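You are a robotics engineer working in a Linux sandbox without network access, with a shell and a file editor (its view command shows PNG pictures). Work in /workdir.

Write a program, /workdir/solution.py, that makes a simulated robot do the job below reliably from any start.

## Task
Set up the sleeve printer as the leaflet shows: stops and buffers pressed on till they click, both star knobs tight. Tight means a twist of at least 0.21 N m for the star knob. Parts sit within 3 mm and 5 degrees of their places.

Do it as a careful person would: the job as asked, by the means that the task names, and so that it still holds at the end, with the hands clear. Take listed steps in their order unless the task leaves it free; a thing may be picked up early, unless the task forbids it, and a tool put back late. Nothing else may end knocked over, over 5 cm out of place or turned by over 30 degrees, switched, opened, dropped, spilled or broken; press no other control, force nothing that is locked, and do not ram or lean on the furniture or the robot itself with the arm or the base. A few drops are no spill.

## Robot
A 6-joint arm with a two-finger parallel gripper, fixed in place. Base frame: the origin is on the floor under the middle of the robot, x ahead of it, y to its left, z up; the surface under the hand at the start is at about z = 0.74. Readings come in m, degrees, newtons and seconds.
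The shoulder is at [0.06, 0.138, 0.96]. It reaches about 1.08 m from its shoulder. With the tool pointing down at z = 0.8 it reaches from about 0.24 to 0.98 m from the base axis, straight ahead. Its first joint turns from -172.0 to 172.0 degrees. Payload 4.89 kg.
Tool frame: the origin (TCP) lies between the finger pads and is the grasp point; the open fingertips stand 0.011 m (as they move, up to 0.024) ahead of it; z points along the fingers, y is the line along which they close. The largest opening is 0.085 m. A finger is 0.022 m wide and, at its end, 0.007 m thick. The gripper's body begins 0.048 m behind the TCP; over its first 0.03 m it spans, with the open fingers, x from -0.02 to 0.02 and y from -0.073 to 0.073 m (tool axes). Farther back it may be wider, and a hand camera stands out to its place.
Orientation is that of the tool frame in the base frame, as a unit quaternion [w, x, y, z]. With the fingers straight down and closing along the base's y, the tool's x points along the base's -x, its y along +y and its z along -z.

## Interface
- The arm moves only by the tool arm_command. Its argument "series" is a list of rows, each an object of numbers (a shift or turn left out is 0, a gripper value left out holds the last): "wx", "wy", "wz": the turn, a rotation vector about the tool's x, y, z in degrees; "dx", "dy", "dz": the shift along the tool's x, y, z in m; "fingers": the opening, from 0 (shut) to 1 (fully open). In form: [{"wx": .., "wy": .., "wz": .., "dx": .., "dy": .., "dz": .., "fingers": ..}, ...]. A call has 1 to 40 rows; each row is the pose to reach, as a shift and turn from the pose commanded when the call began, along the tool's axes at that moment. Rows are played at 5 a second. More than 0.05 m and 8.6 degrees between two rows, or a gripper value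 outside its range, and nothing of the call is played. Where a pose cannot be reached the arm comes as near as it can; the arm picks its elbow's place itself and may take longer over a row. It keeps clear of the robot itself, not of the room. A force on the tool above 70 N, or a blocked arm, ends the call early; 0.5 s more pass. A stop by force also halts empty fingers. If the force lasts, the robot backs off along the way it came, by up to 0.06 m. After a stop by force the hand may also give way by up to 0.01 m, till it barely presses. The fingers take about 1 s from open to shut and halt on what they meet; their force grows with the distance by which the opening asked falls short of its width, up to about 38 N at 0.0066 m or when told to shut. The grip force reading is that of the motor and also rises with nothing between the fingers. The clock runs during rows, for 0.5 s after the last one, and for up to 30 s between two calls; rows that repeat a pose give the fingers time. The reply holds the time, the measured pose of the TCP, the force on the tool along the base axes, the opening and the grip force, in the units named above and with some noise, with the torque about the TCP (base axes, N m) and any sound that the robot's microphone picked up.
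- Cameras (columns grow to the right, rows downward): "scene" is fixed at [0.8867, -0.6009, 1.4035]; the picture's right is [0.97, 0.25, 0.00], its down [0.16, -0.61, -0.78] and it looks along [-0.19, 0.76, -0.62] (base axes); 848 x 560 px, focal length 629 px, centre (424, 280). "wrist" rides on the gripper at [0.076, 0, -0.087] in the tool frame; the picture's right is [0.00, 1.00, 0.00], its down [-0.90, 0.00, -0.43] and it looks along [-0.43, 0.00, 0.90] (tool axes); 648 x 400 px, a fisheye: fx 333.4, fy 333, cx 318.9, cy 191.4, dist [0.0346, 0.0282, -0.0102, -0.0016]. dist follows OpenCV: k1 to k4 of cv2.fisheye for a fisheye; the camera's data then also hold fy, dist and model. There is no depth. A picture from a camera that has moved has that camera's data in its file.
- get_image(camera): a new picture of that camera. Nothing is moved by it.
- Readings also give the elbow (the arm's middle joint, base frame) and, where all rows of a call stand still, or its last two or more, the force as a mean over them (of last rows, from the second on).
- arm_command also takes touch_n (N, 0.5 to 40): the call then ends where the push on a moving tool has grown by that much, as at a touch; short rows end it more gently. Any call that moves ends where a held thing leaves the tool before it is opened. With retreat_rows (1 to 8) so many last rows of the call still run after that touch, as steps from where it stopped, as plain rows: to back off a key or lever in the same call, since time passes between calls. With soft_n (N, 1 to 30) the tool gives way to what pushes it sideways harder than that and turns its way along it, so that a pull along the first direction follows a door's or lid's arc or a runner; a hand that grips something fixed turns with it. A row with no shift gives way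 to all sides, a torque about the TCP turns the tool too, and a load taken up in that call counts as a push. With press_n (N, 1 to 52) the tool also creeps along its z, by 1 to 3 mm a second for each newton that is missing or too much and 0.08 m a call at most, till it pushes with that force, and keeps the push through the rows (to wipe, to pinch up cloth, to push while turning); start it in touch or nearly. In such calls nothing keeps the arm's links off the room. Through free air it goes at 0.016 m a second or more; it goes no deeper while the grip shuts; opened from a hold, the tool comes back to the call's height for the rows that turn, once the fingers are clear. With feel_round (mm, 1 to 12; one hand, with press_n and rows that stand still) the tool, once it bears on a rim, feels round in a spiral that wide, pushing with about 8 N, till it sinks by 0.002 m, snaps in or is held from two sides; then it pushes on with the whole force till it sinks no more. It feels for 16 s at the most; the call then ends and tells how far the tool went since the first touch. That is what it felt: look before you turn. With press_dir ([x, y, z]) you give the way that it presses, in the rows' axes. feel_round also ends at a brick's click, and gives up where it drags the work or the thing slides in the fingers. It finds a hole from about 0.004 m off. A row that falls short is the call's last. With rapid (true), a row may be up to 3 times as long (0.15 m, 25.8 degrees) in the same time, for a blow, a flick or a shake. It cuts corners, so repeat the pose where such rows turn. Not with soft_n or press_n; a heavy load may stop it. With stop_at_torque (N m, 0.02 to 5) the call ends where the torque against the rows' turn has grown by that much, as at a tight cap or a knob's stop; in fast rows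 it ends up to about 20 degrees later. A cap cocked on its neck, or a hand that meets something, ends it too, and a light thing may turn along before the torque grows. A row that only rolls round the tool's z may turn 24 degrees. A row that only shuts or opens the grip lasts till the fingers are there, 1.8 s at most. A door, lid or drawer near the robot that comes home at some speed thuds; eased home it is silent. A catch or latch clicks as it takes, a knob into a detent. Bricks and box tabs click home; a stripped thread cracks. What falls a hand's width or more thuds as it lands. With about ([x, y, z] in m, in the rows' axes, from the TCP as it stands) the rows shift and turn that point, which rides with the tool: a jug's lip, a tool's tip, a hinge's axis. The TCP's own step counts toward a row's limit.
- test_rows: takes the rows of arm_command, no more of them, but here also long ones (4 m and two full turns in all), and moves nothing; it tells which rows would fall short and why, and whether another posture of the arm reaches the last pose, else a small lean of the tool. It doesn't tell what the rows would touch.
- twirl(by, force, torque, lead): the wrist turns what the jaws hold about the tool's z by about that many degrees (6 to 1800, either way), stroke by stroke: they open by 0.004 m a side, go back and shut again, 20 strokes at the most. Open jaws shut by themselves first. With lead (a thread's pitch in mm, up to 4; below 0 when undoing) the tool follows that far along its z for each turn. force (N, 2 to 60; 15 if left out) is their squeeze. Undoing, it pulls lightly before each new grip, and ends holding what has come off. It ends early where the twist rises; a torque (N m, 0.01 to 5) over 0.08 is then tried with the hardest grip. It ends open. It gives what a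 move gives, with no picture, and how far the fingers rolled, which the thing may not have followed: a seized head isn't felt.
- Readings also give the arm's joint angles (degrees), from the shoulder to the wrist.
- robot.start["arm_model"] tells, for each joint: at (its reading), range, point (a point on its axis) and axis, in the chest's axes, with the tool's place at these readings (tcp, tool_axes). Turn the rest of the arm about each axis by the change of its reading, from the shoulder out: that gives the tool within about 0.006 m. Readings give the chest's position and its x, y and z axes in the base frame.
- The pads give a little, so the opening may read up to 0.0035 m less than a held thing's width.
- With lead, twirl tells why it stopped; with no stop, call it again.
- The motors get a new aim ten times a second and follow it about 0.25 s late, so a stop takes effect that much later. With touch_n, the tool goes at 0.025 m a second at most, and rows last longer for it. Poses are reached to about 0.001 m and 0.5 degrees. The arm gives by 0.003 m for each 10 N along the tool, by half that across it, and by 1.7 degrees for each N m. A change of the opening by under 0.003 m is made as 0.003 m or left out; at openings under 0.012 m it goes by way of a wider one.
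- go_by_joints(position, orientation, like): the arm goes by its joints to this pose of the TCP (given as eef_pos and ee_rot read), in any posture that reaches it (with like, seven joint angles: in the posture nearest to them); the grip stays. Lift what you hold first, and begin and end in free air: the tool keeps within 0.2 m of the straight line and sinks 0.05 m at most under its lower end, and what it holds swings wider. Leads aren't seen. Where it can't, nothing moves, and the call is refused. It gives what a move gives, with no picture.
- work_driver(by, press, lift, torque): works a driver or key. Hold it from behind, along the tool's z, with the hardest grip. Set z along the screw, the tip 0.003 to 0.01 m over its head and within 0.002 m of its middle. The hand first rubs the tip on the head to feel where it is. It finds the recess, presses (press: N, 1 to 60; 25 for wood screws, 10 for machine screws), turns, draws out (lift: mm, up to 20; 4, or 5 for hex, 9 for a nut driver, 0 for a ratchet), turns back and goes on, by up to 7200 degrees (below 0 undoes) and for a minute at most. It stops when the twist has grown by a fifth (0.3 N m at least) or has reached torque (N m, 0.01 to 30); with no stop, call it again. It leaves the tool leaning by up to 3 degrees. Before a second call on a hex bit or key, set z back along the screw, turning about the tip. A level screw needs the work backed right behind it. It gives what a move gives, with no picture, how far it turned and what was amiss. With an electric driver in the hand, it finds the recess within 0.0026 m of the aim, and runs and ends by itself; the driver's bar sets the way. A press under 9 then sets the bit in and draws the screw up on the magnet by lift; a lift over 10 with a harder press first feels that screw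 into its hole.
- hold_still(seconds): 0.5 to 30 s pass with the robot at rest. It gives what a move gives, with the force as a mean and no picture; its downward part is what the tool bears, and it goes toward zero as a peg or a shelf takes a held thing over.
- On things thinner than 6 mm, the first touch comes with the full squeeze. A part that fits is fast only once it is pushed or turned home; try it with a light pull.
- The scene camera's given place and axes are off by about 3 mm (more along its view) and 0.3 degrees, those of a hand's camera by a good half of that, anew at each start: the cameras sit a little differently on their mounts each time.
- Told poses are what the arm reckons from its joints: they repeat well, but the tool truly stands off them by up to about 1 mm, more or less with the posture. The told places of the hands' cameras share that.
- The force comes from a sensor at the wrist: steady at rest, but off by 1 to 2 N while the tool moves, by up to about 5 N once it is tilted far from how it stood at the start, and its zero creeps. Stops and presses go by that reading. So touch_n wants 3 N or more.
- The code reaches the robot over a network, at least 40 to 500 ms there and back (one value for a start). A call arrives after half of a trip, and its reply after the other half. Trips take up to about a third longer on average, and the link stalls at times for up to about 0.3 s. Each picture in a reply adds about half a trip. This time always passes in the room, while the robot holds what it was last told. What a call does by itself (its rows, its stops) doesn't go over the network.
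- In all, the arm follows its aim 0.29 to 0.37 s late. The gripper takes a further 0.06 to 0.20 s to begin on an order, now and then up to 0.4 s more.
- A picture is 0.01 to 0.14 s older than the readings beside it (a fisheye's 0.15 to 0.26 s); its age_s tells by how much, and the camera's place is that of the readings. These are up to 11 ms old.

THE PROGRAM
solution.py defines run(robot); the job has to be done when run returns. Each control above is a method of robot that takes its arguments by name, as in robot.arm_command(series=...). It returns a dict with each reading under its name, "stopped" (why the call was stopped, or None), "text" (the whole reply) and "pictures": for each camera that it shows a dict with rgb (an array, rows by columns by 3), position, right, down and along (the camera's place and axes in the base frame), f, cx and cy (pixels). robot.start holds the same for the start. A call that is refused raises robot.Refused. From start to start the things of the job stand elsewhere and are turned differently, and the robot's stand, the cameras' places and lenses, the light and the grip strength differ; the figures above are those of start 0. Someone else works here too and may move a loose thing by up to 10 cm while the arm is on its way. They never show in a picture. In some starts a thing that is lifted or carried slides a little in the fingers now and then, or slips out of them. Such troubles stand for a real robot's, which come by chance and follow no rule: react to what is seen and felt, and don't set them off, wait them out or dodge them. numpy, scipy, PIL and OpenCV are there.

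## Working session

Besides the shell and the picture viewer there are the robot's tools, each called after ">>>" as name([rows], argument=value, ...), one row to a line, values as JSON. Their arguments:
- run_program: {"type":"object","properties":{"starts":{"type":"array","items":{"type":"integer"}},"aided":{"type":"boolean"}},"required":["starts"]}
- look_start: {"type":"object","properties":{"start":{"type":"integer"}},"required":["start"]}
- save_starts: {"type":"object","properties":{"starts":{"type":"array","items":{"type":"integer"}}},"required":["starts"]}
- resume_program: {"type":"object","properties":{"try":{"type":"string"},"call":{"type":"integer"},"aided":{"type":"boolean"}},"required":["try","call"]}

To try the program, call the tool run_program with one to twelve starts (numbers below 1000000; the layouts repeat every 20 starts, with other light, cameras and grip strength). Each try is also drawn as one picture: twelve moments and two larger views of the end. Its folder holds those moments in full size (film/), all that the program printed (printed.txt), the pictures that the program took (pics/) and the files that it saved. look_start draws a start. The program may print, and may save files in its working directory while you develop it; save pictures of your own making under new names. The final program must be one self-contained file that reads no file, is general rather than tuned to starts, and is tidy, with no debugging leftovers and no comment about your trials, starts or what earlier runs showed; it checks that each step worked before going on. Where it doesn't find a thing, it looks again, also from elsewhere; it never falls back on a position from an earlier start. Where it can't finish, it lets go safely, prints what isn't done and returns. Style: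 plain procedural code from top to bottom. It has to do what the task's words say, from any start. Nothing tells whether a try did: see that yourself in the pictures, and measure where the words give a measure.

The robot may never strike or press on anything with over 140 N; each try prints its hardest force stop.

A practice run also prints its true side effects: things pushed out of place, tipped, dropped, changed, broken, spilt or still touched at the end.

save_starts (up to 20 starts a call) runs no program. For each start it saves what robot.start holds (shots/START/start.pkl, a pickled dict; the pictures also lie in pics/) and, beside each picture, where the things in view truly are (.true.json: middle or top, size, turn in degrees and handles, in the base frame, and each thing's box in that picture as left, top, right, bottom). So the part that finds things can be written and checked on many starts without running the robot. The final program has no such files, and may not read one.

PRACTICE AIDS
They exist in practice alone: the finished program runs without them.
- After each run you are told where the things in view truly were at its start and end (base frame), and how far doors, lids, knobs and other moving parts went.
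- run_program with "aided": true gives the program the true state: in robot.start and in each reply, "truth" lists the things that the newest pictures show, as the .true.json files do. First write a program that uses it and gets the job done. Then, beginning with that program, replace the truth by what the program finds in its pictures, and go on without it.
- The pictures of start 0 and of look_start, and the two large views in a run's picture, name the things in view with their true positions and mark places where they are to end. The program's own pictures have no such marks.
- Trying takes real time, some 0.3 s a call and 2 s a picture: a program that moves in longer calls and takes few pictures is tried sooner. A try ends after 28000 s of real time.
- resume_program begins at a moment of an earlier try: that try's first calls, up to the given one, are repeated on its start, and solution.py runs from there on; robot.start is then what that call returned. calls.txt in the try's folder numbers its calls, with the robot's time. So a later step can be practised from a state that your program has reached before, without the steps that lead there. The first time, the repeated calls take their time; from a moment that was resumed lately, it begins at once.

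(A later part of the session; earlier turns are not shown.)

```bash
cd /workdir; ls; wc -l src/* dev/*
```

```text
dev
pics
runs
shots
solution.py
src
start0
v
   73 src/10_geometry.py
  163 src/20_shapes.py
  114 src/30_vision.py
  123 src/50_motion.py
   40 src/60_calibrate.py
   33 dev/aid.py
   31 dev/cal.py
    1 dev/cal003.pkl
   69 dev/exp1.py
   40 dev/fit0.py
   19 dev/geo1.py
   43 dev/geo2.py
   30 dev/geo3.py
   39 dev/geo4.py
   23 dev/geo5.py
   23 dev/geo6.py
   23 dev/geo7.py
   66 dev/lib0.py
   15 dev/show.py
  968 total
```

```bash
cd /workdir; cat src/10_geometry.py src/20_shapes.py src/30_vision.py
```

```text
"""Sets up the sleeve printer in the order of its leaflet.

Lengths are in mm and angles in degrees. A pose is a 4 x 4 matrix. A thing is a dict with
its kind and its pose; its own frame has the origin in the middle of its underside.
"""
import itertools

import cv2
import numpy as np
from numpy.linalg import inv, norm
from scipy.optimize import least_squares
from scipy.spatial.transform import Rotation

UP = np.array([0.0, 0.0, 1.0])

state = {}


# ---------------------------------------------------------------- geometry

def unit(vectors):
    return vectors / (norm(vectors, axis=-1, keepdims=True) + 1e-12)


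def pose(place=(0, 0, 0), turn=(0, 0, 0)):
    """The pose with this place and rotation vector; rows of them give a stack of poses."""
    place, turn = np.broadcast_arrays(np.asarray(place, float), np.asarray(turn, float))
    frame = np.zeros(place.shape[:-1] + (4, 4))
    frame[..., :3, :3] = Rotation.from_rotvec(np.array(turn), degrees=True).as_matrix()
    frame[..., :3, 3] = place
    frame[..., 3, 3] = 1
    return frame


def frame_of(place, x_axis, z_axis):
    frame = pose(place)
    z_axis = unit(np.asarray(z_axis, float))
    y_axis = unit(np.cross(z_axis, x_axis))
    frame[:3, :3] = np.column_stack([np.cross(y_axis, z_axis), y_axis, z_axis])
    return frame


def turn_of(frame):
    return Rotation.from_matrix(frame[:3, :3]).as_rotvec(degrees=True)


def heading(angle):
    return np.array([np.cos(np.radians(angle)), np.sin(np.radians(angle)), 0.0])


def angle_between(a, b):
    return np.degrees(np.arctan2(norm(np.cross(a, b)), np.dot(a, b)))


def tilt_of(frame):
    return angle_between(frame[:3, 2], UP)


def turned(frame, vectors):
    return np.asarray(vectors) @ np.swapaxes(frame[..., :3, :3], -1, -2)


def placed(frame, points):
    shift = frame[:3, 3] if frame.ndim == 2 else frame[:, None, :3, 3]
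    return turned(frame, points) + shift


def moved(frame, shift=(0, 0, 0), turn=(0, 0, 0), about=None):
    """The pose turned about a point and then shifted, both along the base's axes."""
    about = frame[:3, 3] if about is None else about
    return pose(about + np.asarray(shift), turn) @ pose(-about) @ frame


# ---------------------------------------------------------------- shapes

def rectangle(length, width, x=0.0, y=0.0):
    return np.array([[-1, -1], [1, -1], [1, 1], [-1, 1]]) * [length / 2, width / 2] + [x, y]


def circle(radius, x=0.0, y=0.0, lobes=0.0, corners=24):
    angle = np.arange(corners) * 2 * np.pi / corners
    radii = radius + lobes * np.cos(6 * angle)
    return np.column_stack([x + radii * np.cos(angle), y + radii * np.sin(angle)])


def edge(start, end, left_face, right_face, sharp, tint, spacing):
    """Rows of: point, direction, the normals of both faces, sharpness and weight of colour."""
    start, end = np.array(start, float), np.array(end, float)
    count = max(1, round(norm(end - start) / spacing))
    return [np.r_[start + (end - start) * (i + 0.5) / count, unit(end - start),
                  left_face, right_face, sharp, tint] for i in range(count)]


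def prism(outline, bottom, top, spacing, tint=1):
    """The edges of an upright body; an outline that runs clockwise makes an opening."""
    rows = []
    for before, a, b in zip(np.roll(outline, 1, 0), outline, np.roll(outline, -1, 0)):
        side, last = (unit(np.cross(np.r_[d, 0], UP)) for d in (b - a, a - before))
        rows += edge([*a, top], [*b, top], UP, side, True, tint, spacing)
        rows += edge([*b, bottom], [*a, bottom], -UP, side, True, tint, spacing)
        rows += edge([*a, bottom], [*a, top], last, side, side @ last < 0.1, tint, spacing)
    return rows


def mark(outline, height, spacing=9.0, tint=1, facing=1):
    """The edges of a hole or a patch in a face that looks up, or down if facing is -1."""
    outline = outline[::-facing]
    return [row for a, b in zip(outline, np.roll(outline, -1, 0))
            for row in edge([*a, height], [*b, height], facing * UP, 0 * UP, False, tint, spacing)]


def block(length, width, bottom, top, x=0.0, y=0.0, radius=0.0, lean=0.0):
    """A solid for clearances: its pose, its half sizes and the radius of its upright corners."""
    frame = pose([x, y, 0], [-lean, 0, 0]) @ pose([0, 0, (bottom + top) / 2])
    return frame, np.array([length, width, top - bottom]) / 2, radius


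def rod(radius, bottom, top, x=0.0, y=0.0):
    return block(2 * radius, 2 * radius, bottom, top, x, y, radius)


def shape(size, colour, edges, solids=None):
    length, width, height = size
    return {"size": np.array(size, float), "colour": colour, "edges": np.array(edges),
            "solids": solids or [block(length, width, 0, height)]}


def plug(height, colour):
    return shape((18, 18, height), colour,
                 prism(circle(9), 0, height, 4) + mark(circle(3, corners=8), 0, tint=0, facing=-1),
                 [rod(9, 0, height)])


DECK = 27.4
STOP_PINS = [(-141.5, 38), (-70, -0.5), (70, -0.5)]
BUFFER_PINS = [(-125, -24.5), (125, -24.5)]
BED_PINS = [(-123, 38), (123, 38)]
STUDS = [(-90, 100.5), (90, 100.5)]
CRADLE = (-52, -94)
SLOT = (120, -94)
PIN_TOP = DECK + 10
HINGE_TOP = DECK + 19.6
STUD_TOP = DECK + 65.5
HOLDER_TOP = DECK + 22.5
RACK = (0, 120)

DISCS = np.array([row for pin in STOP_PINS + BUFFER_PINS
                  for row in mark(circle(8.4, *pin), DECK)])

SHAPES = {
    "base": shape(
        (350, 280, DECK), "wood",
        prism(rectangle(350, 280), 0, DECK - 0.6, 16) + list(DISCS)
        + prism(rectangle(99.7, 31, *SLOT), DECK, HOLDER_TOP, 10, tint=0)
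        + mark(rectangle(91.5, 7.6, *SLOT), HOLDER_TOP, tint=0),
        [block(350, 280, 0, DECK), block(99.7, 31, DECK, HOLDER_TOP, *SLOT),
         block(226, 46, DECK, HINGE_TOP, 0, 108), block(266, 18, DECK, DECK + 24, 0, 129)]
        + [block(4, 55, DECK, DECK + 7.4, CRADLE[0] + 114.5 * side, CRADLE[1]) for side in (-1, 1)]
        + [block(78, 4, DECK, DECK + 7.4, CRADLE[0] + 75 * end, CRADLE[1] + 25.5 * side)
           for end in (-1, 1) for side in (-1, 1)]
        + [rod(4, HINGE_TOP, STUD_TOP, *stud) for stud in STUDS]
        + [rod(2.5, DECK, PIN_TOP, *pin) for pin in STOP_PINS + BUFFER_PINS + BED_PINS]),
    "bed": shape(
        (262, 56, 18), "mint",
        prism(rectangle(262, 56), 0, 18, 8)
        + [row for x in (-123, 123) for row in mark(circle(3.4, x, corners=16), 18)]),
    "stop": plug(19, "blue"),
    "buffer": plug(20, "black"),
    "screen": shape(
        (300, 150, 22), "orange",
        prism(rectangle(300, 150), 0, 22, 12, tint=0)
        + prism(rectangle(250, 100)[::-1], 1, 22, 12, tint=-1)
        + [row for x in (-90, 90) for row in mark(circle(4.65, x, 62.5), 22, tint=0)],
        [block(300, 150, 0, 1)] + [block(300, 25, 0, 22, 0, y) for y in (-62.5, 62.5)]
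        + [block(25, 150, 0, 22, x) for x in (-137.5, 137.5)]),
    "plate": shape(
        (44, 24, 9), "steel",
        prism(rectangle(44, 24), 0, 9, 4) + mark(circle(4.75), 9)),
    "knob": shape(
        (34, 30.6, 24), "cream",
        prism(circle(15.2, lobes=1.8, corners=36), 10, 24, 7) + prism(circle(9), 0, 10, 5),
        [rod(9, 0, 10), rod(15.2, 10, 24)]),
    "pack": shape(
        (222, 44, 20), "white",
        prism(rectangle(222, 44), 0, 20, 8) + mark(rectangle(30, 44), 20)),
    "squeegee": shape(
        (90, 17, 78), "orange",
        prism(rectangle(90, 17), 22, 78, 6),
        [block(90, 17, 22, 78), block(90, 6, 0, 22)]),
    "parts board": shape(
        (245, 310, 6), "wood",
        prism(rectangle(245, 310), 0, 6, 12)
        + prism(rectangle(99.7, 31, *RACK), 6, 28.5, 10, tint=0),
        [block(245, 310, 0, 6), block(99.7, 31, 6, 28.5, *RACK)]),
    "screen board": shape((255, 330, 6), "wood", prism(rectangle(255, 330), 0, 6, 12)),
}


def finger_reach(opening):
    """How far the fingertips stand ahead of the TCP; they swing forward as they shut."""
    return np.sqrt(57.5 ** 2 - (opening / 2 - 5.7) ** 2) - 33


def hand_solids(opening):
    tip, gap = finger_reach(opening), opening / 2
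    solids = [rod(42, -260, -62), block(38, 32, -120, -82, 81), block(25, 36, -125, -80, -52.5)]
    for side in (-1, 1):
        solids += [block(width, depth, tip - root, tip - end, 0, side * (gap + depth / 2))
                   for width, depth, root, end in
                   [(22, 7.5, 38, 0), (20, 13.5, 45, 12), (30, 22, 60, 38), (36, 31, 62, 44)]]
        solids.append(block(39, 60 + gap / 6, -90, tip - 60, 0, side * (35 + gap / 12)))
    return solids


def solids_of(things):
    return [(thing["pose"] @ frame, half, radius) for thing in things
            for frame, half, radius in SHAPES[thing["kind"]]["solids"]]


def distance_to(solids, points, limit=30.0):
    """The distance of each point from the nearest solid: below 0 inside, at most the limit."""
    flat = points.reshape(-1, 3)
    nearest = np.full(len(flat), limit)
    for frame, half, radius in solids:
        beyond = np.abs((flat - frame[:3, 3]) @ frame[:3, :3]) - half
        near = np.flatnonzero(np.maximum(np.maximum(beyond[:, 0], beyond[:, 1]), beyond[:, 2]) < limit)
        x, y, z = (beyond[near] + [radius, radius, 0]).T
        side = np.hypot(np.maximum(x, 0), np.maximum(y, 0)) + np.minimum(np.maximum(x, y), 0) - radius
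        nearest[near] = np.minimum(nearest[near], np.maximum(side, z))
    return nearest.reshape(points.shape[:-1])


def middle_of(thing):
    return placed(thing["pose"], UP * SHAPES[thing["kind"]]["size"][2] / 2)


# ---------------------------------------------------------------- pictures

def camera_of(picture):
    """The pose of the camera that took the picture: right, down and along."""
    if "tool" in picture:
        return picture["tool"] @ state["mount"]
    return state["scene camera"]


def pixels(picture, points):
    lens = picture["lens"]
    seen = placed(inv(camera_of(picture)), points)
    if "dist" in lens:
        radius = np.hypot(seen[..., 0], seen[..., 1]) + 1e-9
        angle = np.minimum(np.arctan2(radius, seen[..., 2]), 1.4)
        scale = angle * np.polyval([*lens["dist"][::-1], 1], angle ** 2) / radius
    else:
        scale = 1 / np.maximum(seen[..., 2], 1)
    focal = np.array([lens["f"], lens.get("fy", lens["f"])])
    return (seen[..., :2] * scale[..., None] * focal + [lens["cx"], lens["cy"]]).astype(np.float32)


def in_frame(picture, spots, margin=4):
    height, width = picture["rgb"].shape[:2]
    return np.all((spots > margin) & (spots < [width - margin, height - margin]), axis=-1)


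def sampled(image, spots):
    return cv2.remap(image, spots, None, cv2.INTER_LINEAR, borderMode=cv2.BORDER_REPLICATE)


def hidden(picture, points, things):
    """Which points the hand or one of the things hides in the picture."""
    solids = solids_of(things)
    if "tool" in picture:
        solids += [(picture["tool"] @ frame, half + 0.8, radius)
                   for frame, half, radius in hand_solids(picture["opening"])[3:]]
    toward = camera_of(picture)[:3, 3] - points
    steps = np.minimum(np.geomspace(3, 400, 60), norm(toward, axis=-1, keepdims=True) - 30)
    near_lens = norm(toward, axis=-1, keepdims=True) - np.arange(40, 130, 3.0)
    steps = np.concatenate([steps, np.maximum(near_lens, 3)], axis=-1)
    rays = points[:, None] + unit(toward)[:, None] * steps[..., None]
    return (distance_to(solids, rays, limit=0.0) < -0.4).any(axis=1)


def outline_in(picture, edges, frames):
    """For edges at these poses: the points, a step of one pixel outward, which of them face
    the camera, and which have the thing's colour on one side only."""
    points = placed(frames, edges[:, :3])
    sight = points - camera_of(picture)[:3, 3]
    left, right = ((turned(frames, edges[:, i:i + 3]) * unit(sight)).sum(-1) < -0.02 for i in (6, 9))
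    step = unit(np.cross(sight, turned(frames, edges[:, 3:6]))) * np.where(left, 1, -1)[..., None]
    step *= norm(sight, axis=-1, keepdims=True) / picture["lens"]["f"]
    shown = (left ^ right) | (left & right & (edges[:, 12] > 0))
    return points, step, shown & in_frame(picture, pixels(picture, points)), (left ^ right) * edges[:, 13]


def find_edges(picture, edges, frame, things, reach):
    """Looks for each edge point within so many pixels. Gives the points found, the normals of
    the planes through the camera that they lie in, and how many points were in sight."""
    points, step, shown, _ = outline_in(picture, edges, frame)
    shown[shown] = ~hidden(picture, points[shown], things)
    if not shown.any():
        return np.zeros((0, 3)), np.zeros((0, 3)), 0
    edges, points, step = edges[shown], points[shown], step[shown]
    offsets = np.arange(-reach - 0.75, reach + 0.76, 0.25)
    profile = sampled(picture["smooth"], pixels(picture, points[:, None] + step[:, None] * offsets[:, None]))
    slope = norm(profile[:, 4:] - profile[:, :-4], axis=-1)
    offsets = offsets[2:-2]
    peaks = (slope[:, 1:-1] >= slope[:, :-2]) & (slope[:, 1:-1] > slope[:, 2:])
    best = (peaks * slope[:, 1:-1] * (1 - 0.5 * (offsets[1:-1] / reach) ** 2)).argmax(axis=1) + 1
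    rows = np.arange(len(best))
    before, peak, after = (slope[rows, best + i] for i in (-1, 0, 1))
    found = peaks[rows, best - 1] & (peak > 3.5)
    shift = offsets[best] + 0.125 * (before - after) / np.minimum(before - 2 * peak + after, -1e-6)
    camera = camera_of(picture)
    sight = points + step * shift[:, None] - camera[:3, 3]
    normals = unit(np.cross(sight, turned(frame, edges[:, 3:6]))) @ camera[:3, :3]
    return edges[found, :3], normals[found], len(edges)


def misfit(picture, points, normals, frame):
    """How many pixels the thing's points at this pose lie off the edges that were found."""
    seen = placed(inv(camera_of(picture)) @ frame, points)
    return (unit(seen) * normals).sum(-1) * picture["lens"]["f"]


def fit(thing, pictures, freedom, reaches=(3, 2, 1.5), edges=None):
    """Fits a thing to the edges in the pictures. Freedom tells how far it may well be off: three
    shifts and three turns along the base's axes. Gives it with the share of edges that fit."""
    edges = SHAPES[thing["kind"]]["edges"] if edges is None else edges
    others = [other for other in state["things"] if other is not thing]
    freedom, middle = np.array(freedom, float), middle_of(thing)

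    def varied(change):
        return moved(thing["pose"], change[:3] * freedom[:3], change[3:] * freedom[3:], middle)

    def errors(change):
        frame = varied(change)
        return np.concatenate([misfit(picture, points, normals, frame)
                               for picture, (points, normals, _) in zip(pictures, found)] + [change * 0.3])

    change = np.zeros(6)
    for reach in reaches:
        now = {**thing, "pose": varied(change)}
        found = [find_edges(picture, edges, now["pose"], others + [now], reach) for picture in pictures]
        change = least_squares(errors, change, loss="cauchy", f_scale=reach / 3, xtol=1e-3, ftol=1e-3).x
    shares = [(np.abs(misfit(picture, points, normals, varied(change))) < 0.8).sum() / max(count, 12)
              for picture, (points, normals, count) in zip(pictures, found)]
    counts = [count for _, _, count in found]
    return {**thing, "pose": varied(change), "share": np.average(shares, weights=np.add(counts, 1e-6)),
            "shares": shares, "counts": counts}
```

```bash
cd /workdir; cat src/50_motion.py src/60_calibrate.py dev/aid.py dev/exp1.py
```

```text
# ---------------------------------------------------------------- the arm

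SHOULDER = np.array([60.0, 0.0, 960.0])
FULL_OPENING = 85.3


def note(reply):
    """Keeps the readings of a reply."""
    w, x, y, z = reply["ee_rot"]
    state["tool"] = pose(np.array(reply["eef_pos"]) * 1000, Rotation.from_quat([x, y, z, w]).as_rotvec(degrees=True))
    state["opening"] = reply["width"] * 1000
    state["force"] = np.array(reply["force"])
    return reply


def picture_from(raw):
    rgb = raw["rgb"].astype(np.float32)
    picture = {"rgb": rgb, "smooth": cv2.GaussianBlur(rgb, (0, 0), 0.6), "lens": raw}
    if "dist" in raw:
        picture.update(tool=state["tool"], opening=state["opening"])
    return picture


def take_picture(camera="wrist"):
    return picture_from(state["robot"].get_image(camera=camera)["pictures"][camera])


def wrist_axis(place, along):
    """For the tool at a place, pointing along a direction: the axis of the fifth joint and
    how far the upper arm and forearm have to stretch."""
    wrist = place - 242 * along - SHOULDER
    swing = np.arctan2(wrist[1], wrist[0]) - np.arcsin(min(1.0, 133.4 / norm(wrist[:2])))
    across = heading(np.degrees(swing) + 90)
    ahead = unit(np.cross(along, across))
    return ahead, norm(wrist - 100 * ahead - 133.4 * across)


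def roll_of(tool):
    ahead = wrist_axis(tool[:3, 3], tool[:3, 2])[0]
    return np.degrees(np.arctan2(ahead @ tool[:3, 1], -ahead @ tool[:3, 0]))


def in_reach(tool, spare=0.0):
    stretch = wrist_axis(tool[:3, 3], tool[:3, 2])[1]
    return 230 < stretch < 810 - spare and abs(roll_of(tool)) < 172 - spare / 2


def way_between(start, end, step=45.0):
    """Poses from one to the other: straight, eased at both ends, never past the wrist's stop."""
    rolls = roll_of(start), roll_of(end)
    swing = angle_between(start[:3, 2], end[:3, 2]) + abs(rolls[1] - rolls[0])
    swing += angle_between(*(wrist_axis(tool[:3, 3], tool[:3, 2])[0] for tool in (start, end)))
    count = int(np.ceil(1.3 * max(norm(end[:3, 3] - start[:3, 3]) / step, swing / (step / 6), 0.5)))
    way = []
    for share in np.arange(1, count + 1) / count:
        share -= 0.3 * np.sin(2 * np.pi * share) / (2 * np.pi)
        between = start + (end - start) * share
        place, along = between[:3, 3], unit(between[:3, 2])
        roll = rolls[0] + (rolls[1] - rolls[0]) * share
        way.append(frame_of(place, -wrist_axis(place, along)[0], along) @ pose(turn=UP * roll))
    return way


def row_of(change, opening=None):
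    values = np.r_[change[:3, 3] / 1000, turn_of(change)]
    row = dict(zip(("dx", "dy", "dz", "wx", "wy", "wz"), values.tolist()))
    if opening is not None:
        row["fingers"] = float(np.clip(opening / FULL_OPENING, 0, 1))
    return row


def command(changes, opening=None, **options):
    """Plays changes of the tool's pose, given along the tool's own axes."""
    return note(state["robot"].arm_command(series=[row_of(change, opening) for change in changes], **options))


def follow(way, opening=None):
    """Goes through the poses and comes to rest. Tells whether nothing stopped the arm."""
    while way:
        part, way = way[:20], way[20:]
        part += [] if way else part[-1:] * 2
        ahead = inv(state["tool"])
        changes = [ahead @ tool for tool in part]
        if norm(changes[0][:3, 3]) > 49 or norm(turn_of(changes[0])) > 8.4:
            return False
        if command(changes, opening)["stopped"]:
            return False
    return True


def shift_by(shift, step=15.0, opening=None, **options):
    """Moves straight, along the base's axes, and keeps the tool's direction as it is."""
    count = int(np.ceil(max(norm(shift) / step, 1)))
    along = np.asarray(shift) @ state["tool"][:3, :3]
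    return command([pose(along * min(i / count, 1)) for i in range(1, count + 3)], opening, **options)


def set_opening(opening):
    return command([pose()] * 3, opening)


def settle_at(tool, point=(0, 0, 0), tolerance=0.3, turn_tolerance=0.6):
    """Brings a point of the tool close to where it is at the given pose, sideways and in turn.

    The arm leaves out corrections that are finer than its smallest step, so each one is made
    by way of a short detour, until the reading is good."""
    for attempt in range(14):
        turn = turn_of(tool @ inv(state["tool"]))
        shift = placed(tool, point) - placed(state["tool"], point)
        askew = abs(turn[2]) > turn_tolerance or norm(turn[:2]) > 0.5
        slack = 1 + attempt / 10
        if not askew and norm(shift[:2]) < tolerance * slack and abs(shift[2]) < 1.5:
            return
        turn = turn * (np.abs(turn) > [0.3, 0.3, turn_tolerance])
        shift, turn = (v - np.clip(v, -limit, limit) / 2 for v, limit in ((shift, 0.5), (turn, 0.25)))
        side = heading(137.5 * attempt) * (2.2 + 0.37 * (attempt % 4))
        swing = UP * (abs(turn[2]) > 0) * (1.1 + 0.17 * (attempt % 5)) * (-1) ** attempt
        about = placed(state["tool"], point)
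        detour, goal = (inv(state["tool"]) @ moved(state["tool"], shift + side * far, turn + swing * far, about)
                        for far in (1, 0))
        command([detour, goal, goal, goal])


# ---------------------------------------------------------------- calibration

def view_of(target, azimuth, distance, lean=0.0):
    """The tool's pose from which the wrist camera sees the target in the middle of its picture.
    The camera stands toward the azimuth from the target; a lean brings it lower."""
    tool = frame_of((0, 0, 0), heading(azimuth), -UP) @ pose(turn=(0, -lean, 0))
    return moved(tool, target - placed(tool @ state["mount"], UP * distance))


def calibrate(base, pictures):
    """Fits the wrist camera's mount and the base's pose together to the five coloured discs."""
    found = []
    for picture in pictures:
        alone = fit(base, [picture], (5, 5, 5, 0, 0, 1), (6, 4, 2), DISCS)
        found.append(find_edges(picture, DISCS, alone["pose"], [alone], 1.5))
    mount = state["mount"]

    def errors(change):
        state["mount"] = mount @ pose(change[:3], change[3:6])
        frame = moved(base["pose"], change[6:9], change[9:])
        return np.concatenate([misfit(picture, points, normals, frame)
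                               for picture, (points, normals, _) in zip(pictures, found)] + [change * 0.02])

    change = np.zeros(12)
    for scale in (4, 0.4):
        change = least_squares(errors, change, loss="cauchy", f_scale=scale).x
    base["pose"] = moved(base["pose"], change[6:9], change[9:])
    return errors(change)[:-12]


def begin(robot):
    state.clear()
    state.update(robot=robot, things=[])
    note(robot.start)
    cameras = {name: frame_of(np.array(raw["position"]) * 1000, raw["right"], raw["along"])
               for name, raw in robot.start["pictures"].items()}
    state["mount"] = inv(state["tool"]) @ cameras["wrist"]
    state["scene camera"] = cameras["scene"]


# ---- dev helpers (not in the final program)
import pickle, time
np.set_printoptions(suppress=True, precision=2, linewidth=200)
NAMES = {'printer base':'base','printing bed':'bed','orange screen':'screen','clamp plate':'plate','small squeegee':'squeegee','blank sleeve pack':'pack','register stop':'stop','rubber buffer':'buffer','star knob':'knob','press parts board':'parts board','screen board':'screen board'}
def from_truth(truth):
    out=[]
    for t in truth:
        if t['name'] in NAMES:
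            k=NAMES[t['name']]; c=np.array(t['centre'])*1000; c[2]-=t['size'][2]*500
            out.append(dict(kind=k,pose=pose(c,UP*t['yaw']),tilt=t['tilt']))
    return out
def pp(T): return f"{T[:3,3].round(2)} {turn_of(T).round(2)}"
def brief(r):
    keep=[l for l in r['text'].split('\n') if not l.startswith(('joint','elbow','chest','ee_rot'))]
    return ' | '.join(keep)+(' STOP '+str(r['stopped']) if r['stopped'] else '')
def goto(T,opening=None,step=45.):
    ok=follow(way_between(state['tool'],T,step),opening)
    if not ok: print('goto failed',pp(T),pp(state['tool']))
    return ok
def hop(T,opening=None,z=900,step=45.):
    a=state['tool']; a2=moved(a,UP*max(0,z-a[2,3])); b2=moved(T,UP*max(0,z-T[2,3]))
    ok=follow(way_between(a,a2,step)+way_between(a2,b2,step)+way_between(b2,T,step),opening)
    if not ok: print('hop failed',pp(T),pp(state['tool']))
def save(name,obj): pickle.dump(obj,open(name+'.pkl','wb'))
def slim(p): return {k:v for k,v in p.items() if k not in('rgb','smooth')}
def dev_calibrate(base):
    pics=[]; c=placed(base['pose'],[0,0,DECK])
    radial=np.degrees(np.arctan2(c[1],c[0]-60))+180
    for az,lean in [(-135,0),(-135,-35),(-45,20),(-45,-30),(45,20),(45,-30),(135,0),(135,-35)]:
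        T=view_of(c,radial+az,260,lean); goto(T); pics.append(take_picture())
    e=calibrate(base,pics); e=calibrate(base,pics)
    print('cal',len(e),np.median(np.abs(e)),pp(state['mount']),pp(base['pose']))
    return pics
def measure(th,views,dist=200,free=(3,3,3,0,0,3)):
    pics=[]
    for az in views:
        hop(view_of(middle_of(th),az,dist),85,z=860); pics.append(take_picture())
    f=fit(th,pics,free); print(th['kind'],pp(th['pose']),'->',pp(f['pose']),np.round(f['shares'],2),f['counts']); th['pose']=f['pose']
def best_flip(T):
    F=T@pose(turn=(0,0,180)); return T if abs(roll_of(T))<abs(roll_of(F)) else F
def grab(th,x,y,tipz,width,turn=0,flip=None,squeeze=0):
    G=th['pose']@pose([x,y,tipz+finger_reach(width)],[0,180,0])@pose(turn=(0,0,turn))
    G=best_flip(G) if flip is None else G@pose(turn=(0,0,flip))
    hop(moved(G,UP*40),width+12); settle_at(moved(G,UP*40))
    r=shift_by(UP*(G[2,3]-state['tool'][2,3]),touch_n=6); 
    r=command([pose()]*6,squeeze); print('grip',brief(r))
    p=take_picture(); f=fit(th,[p],(2,2,0,0,0,2)); H=inv(state['tool'])@f['pose']; print('in hand',pp(H),f['share'])
    r=shift_by(UP*50); print('lifted',brief(r)); state['things'].remove(th) if any(t is th for t in state['things']) else None
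    return H
def check(th,H):
    p=take_picture(); th['pose']=state['tool']@H; f=fit(th,[p],(2,2,2,2,2,2)); print('check',pp(inv(state['tool'])@f['pose']),f['share'],f['counts']); return inv(state['tool'])@f['pose']
def drop(th):
    state['things'][:]=[t for t in state['things'] if t is not th]
def over(seat,H,sym,z,**k):
    c=[seat@pose([0,0,z],[0,0,a])@inv(H) for a in sym]; T=min(c,key=lambda T:abs(roll_of(T)))
    hop(T,z=920,step=35); t=time.time(); settle_at(T,H[:3,3],**k); print('over',pp(inv(seat)@state['tool']@H)); return T
def run(robot):
    begin(robot); W=from_truth(robot.start['truth'])
    by=lambda k:[t for t in W if t['kind']==k]
    base=by('base')[0]; state['things']=[base]
    dev_calibrate(base); B=base['pose']
    rel=lambda seat,H: print('   rel',pp(inv(seat)@state['tool']@H))
    th=by('bed')[0]; measure(th,(135,225),260)
    H=grab(th,0,0,3,56); seat=B@pose([0,38,DECK]); over(seat,H,(0,180),14,turn_tolerance=0.1); check(th,H)
    print(brief(shift_by(-UP*16,step=3,touch_n=6))); rel(seat,H)
    set_opening(66); shift_by(UP*60); th['pose']=seat; state['things'].append(th)
    for kind,pins in (('stop',STOP_PINS),('buffer',BUFFER_PINS)):
        for th,pin in zip(by(kind),pins):
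            measure(th,(135,225)); th['pose']=pose(th['pose'][:3,3])
            H=grab(th,3.5 if kind=='stop' else 0,0,4,18,flip=0); seat=B@pose([*pin,DECK])
            sym=[0] if pin[1]>30 else [90]
            over(seat,H,sym,14); check(th,H)
            print(brief(shift_by(-UP*15,step=3,touch_n=5))); rel(seat,H)
            print(brief(command([pose()]*10,press_n=15))); rel(seat,H)
            print(brief(command([pose()]*10,press_n=30))); rel(seat,H); check(th,H)
            print(brief(set_opening(26))); shift_by(UP*60); th['pose']=seat
            p=take_picture(); f=fit(th,[p],(0,0,4,0,0,0)); print('seated?',pp(inv(seat)@f['pose']),f['share']); state['things'].append(th)
    th=by('screen')[0]; measure(th,(135,225),280)
    H=grab(th,0,62.5,5,25); seat=B@pose([0,38,HINGE_TOP]); check(th,H); over(seat,H,(0,),52,turn_tolerance=0.1); H2=check(th,H)
    print(brief(shift_by(-UP*54,step=3,touch_n=8))); rel(seat,H)
    set_opening(35); shift_by(UP*70); th['pose']=seat; state['things'].append(th)
    for th,pin in zip(by('plate'),STUDS):
        measure(th,(135,225))
        H=grab(th,0,0,1.5,24); seat=B@pose([*pin,HINGE_TOP+22]); over(seat,H,(0,180),28); check(th,H)
        print(brief(shift_by(-UP*30,step=3,touch_n=6))); rel(seat,H)
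        set_opening(32); shift_by(UP*60); th['pose']=seat; state['things'].append(th)
    for th,pin in zip(by('knob'),STUDS):
        measure(th,(135,225))
        H=grab(th,0,0,9,30); seat=B@pose([*pin,HINGE_TOP+31]); over(seat,H,(0,60,120,180,240,300),19); check(th,H)
        print(brief(shift_by(-UP*20,step=3,touch_n=5))); rel(seat,H)
        for i in range(5):
            r=note(robot.twirl(by=1800,lead=1.25,torque=0.3)); print(brief(r)); rel(seat,H)
            if 'twist' in r['text'] or r['stopped']: break
        set_opening(45); shift_by(UP*60); take_picture()
    th=by('pack')[0]; measure(th,(135,225),260)
    H=grab(th,0,0,3,44,squeeze=41); seat=B@pose([*CRADLE,DECK]); over(seat,H,(0,180),14,turn_tolerance=0.15); check(th,H)
    print(brief(shift_by(-UP*16,step=3,touch_n=6))); rel(seat,H)
    set_opening(54); shift_by(UP*60)
    th=by('squeegee')[0]; measure(th,(135,225),240)
    H=grab(th,0,0,50,17); take_picture('scene'); seat=B@pose([*SLOT,DECK]); over(seat,H,(0,180),28,turn_tolerance=0.15); check(th,H); take_picture('scene')
    print(brief(shift_by(-UP*30,step=3,touch_n=6))); rel(seat,H)
    set_opening(30); shift_by(UP*100); take_picture(); take_picture('scene')
```

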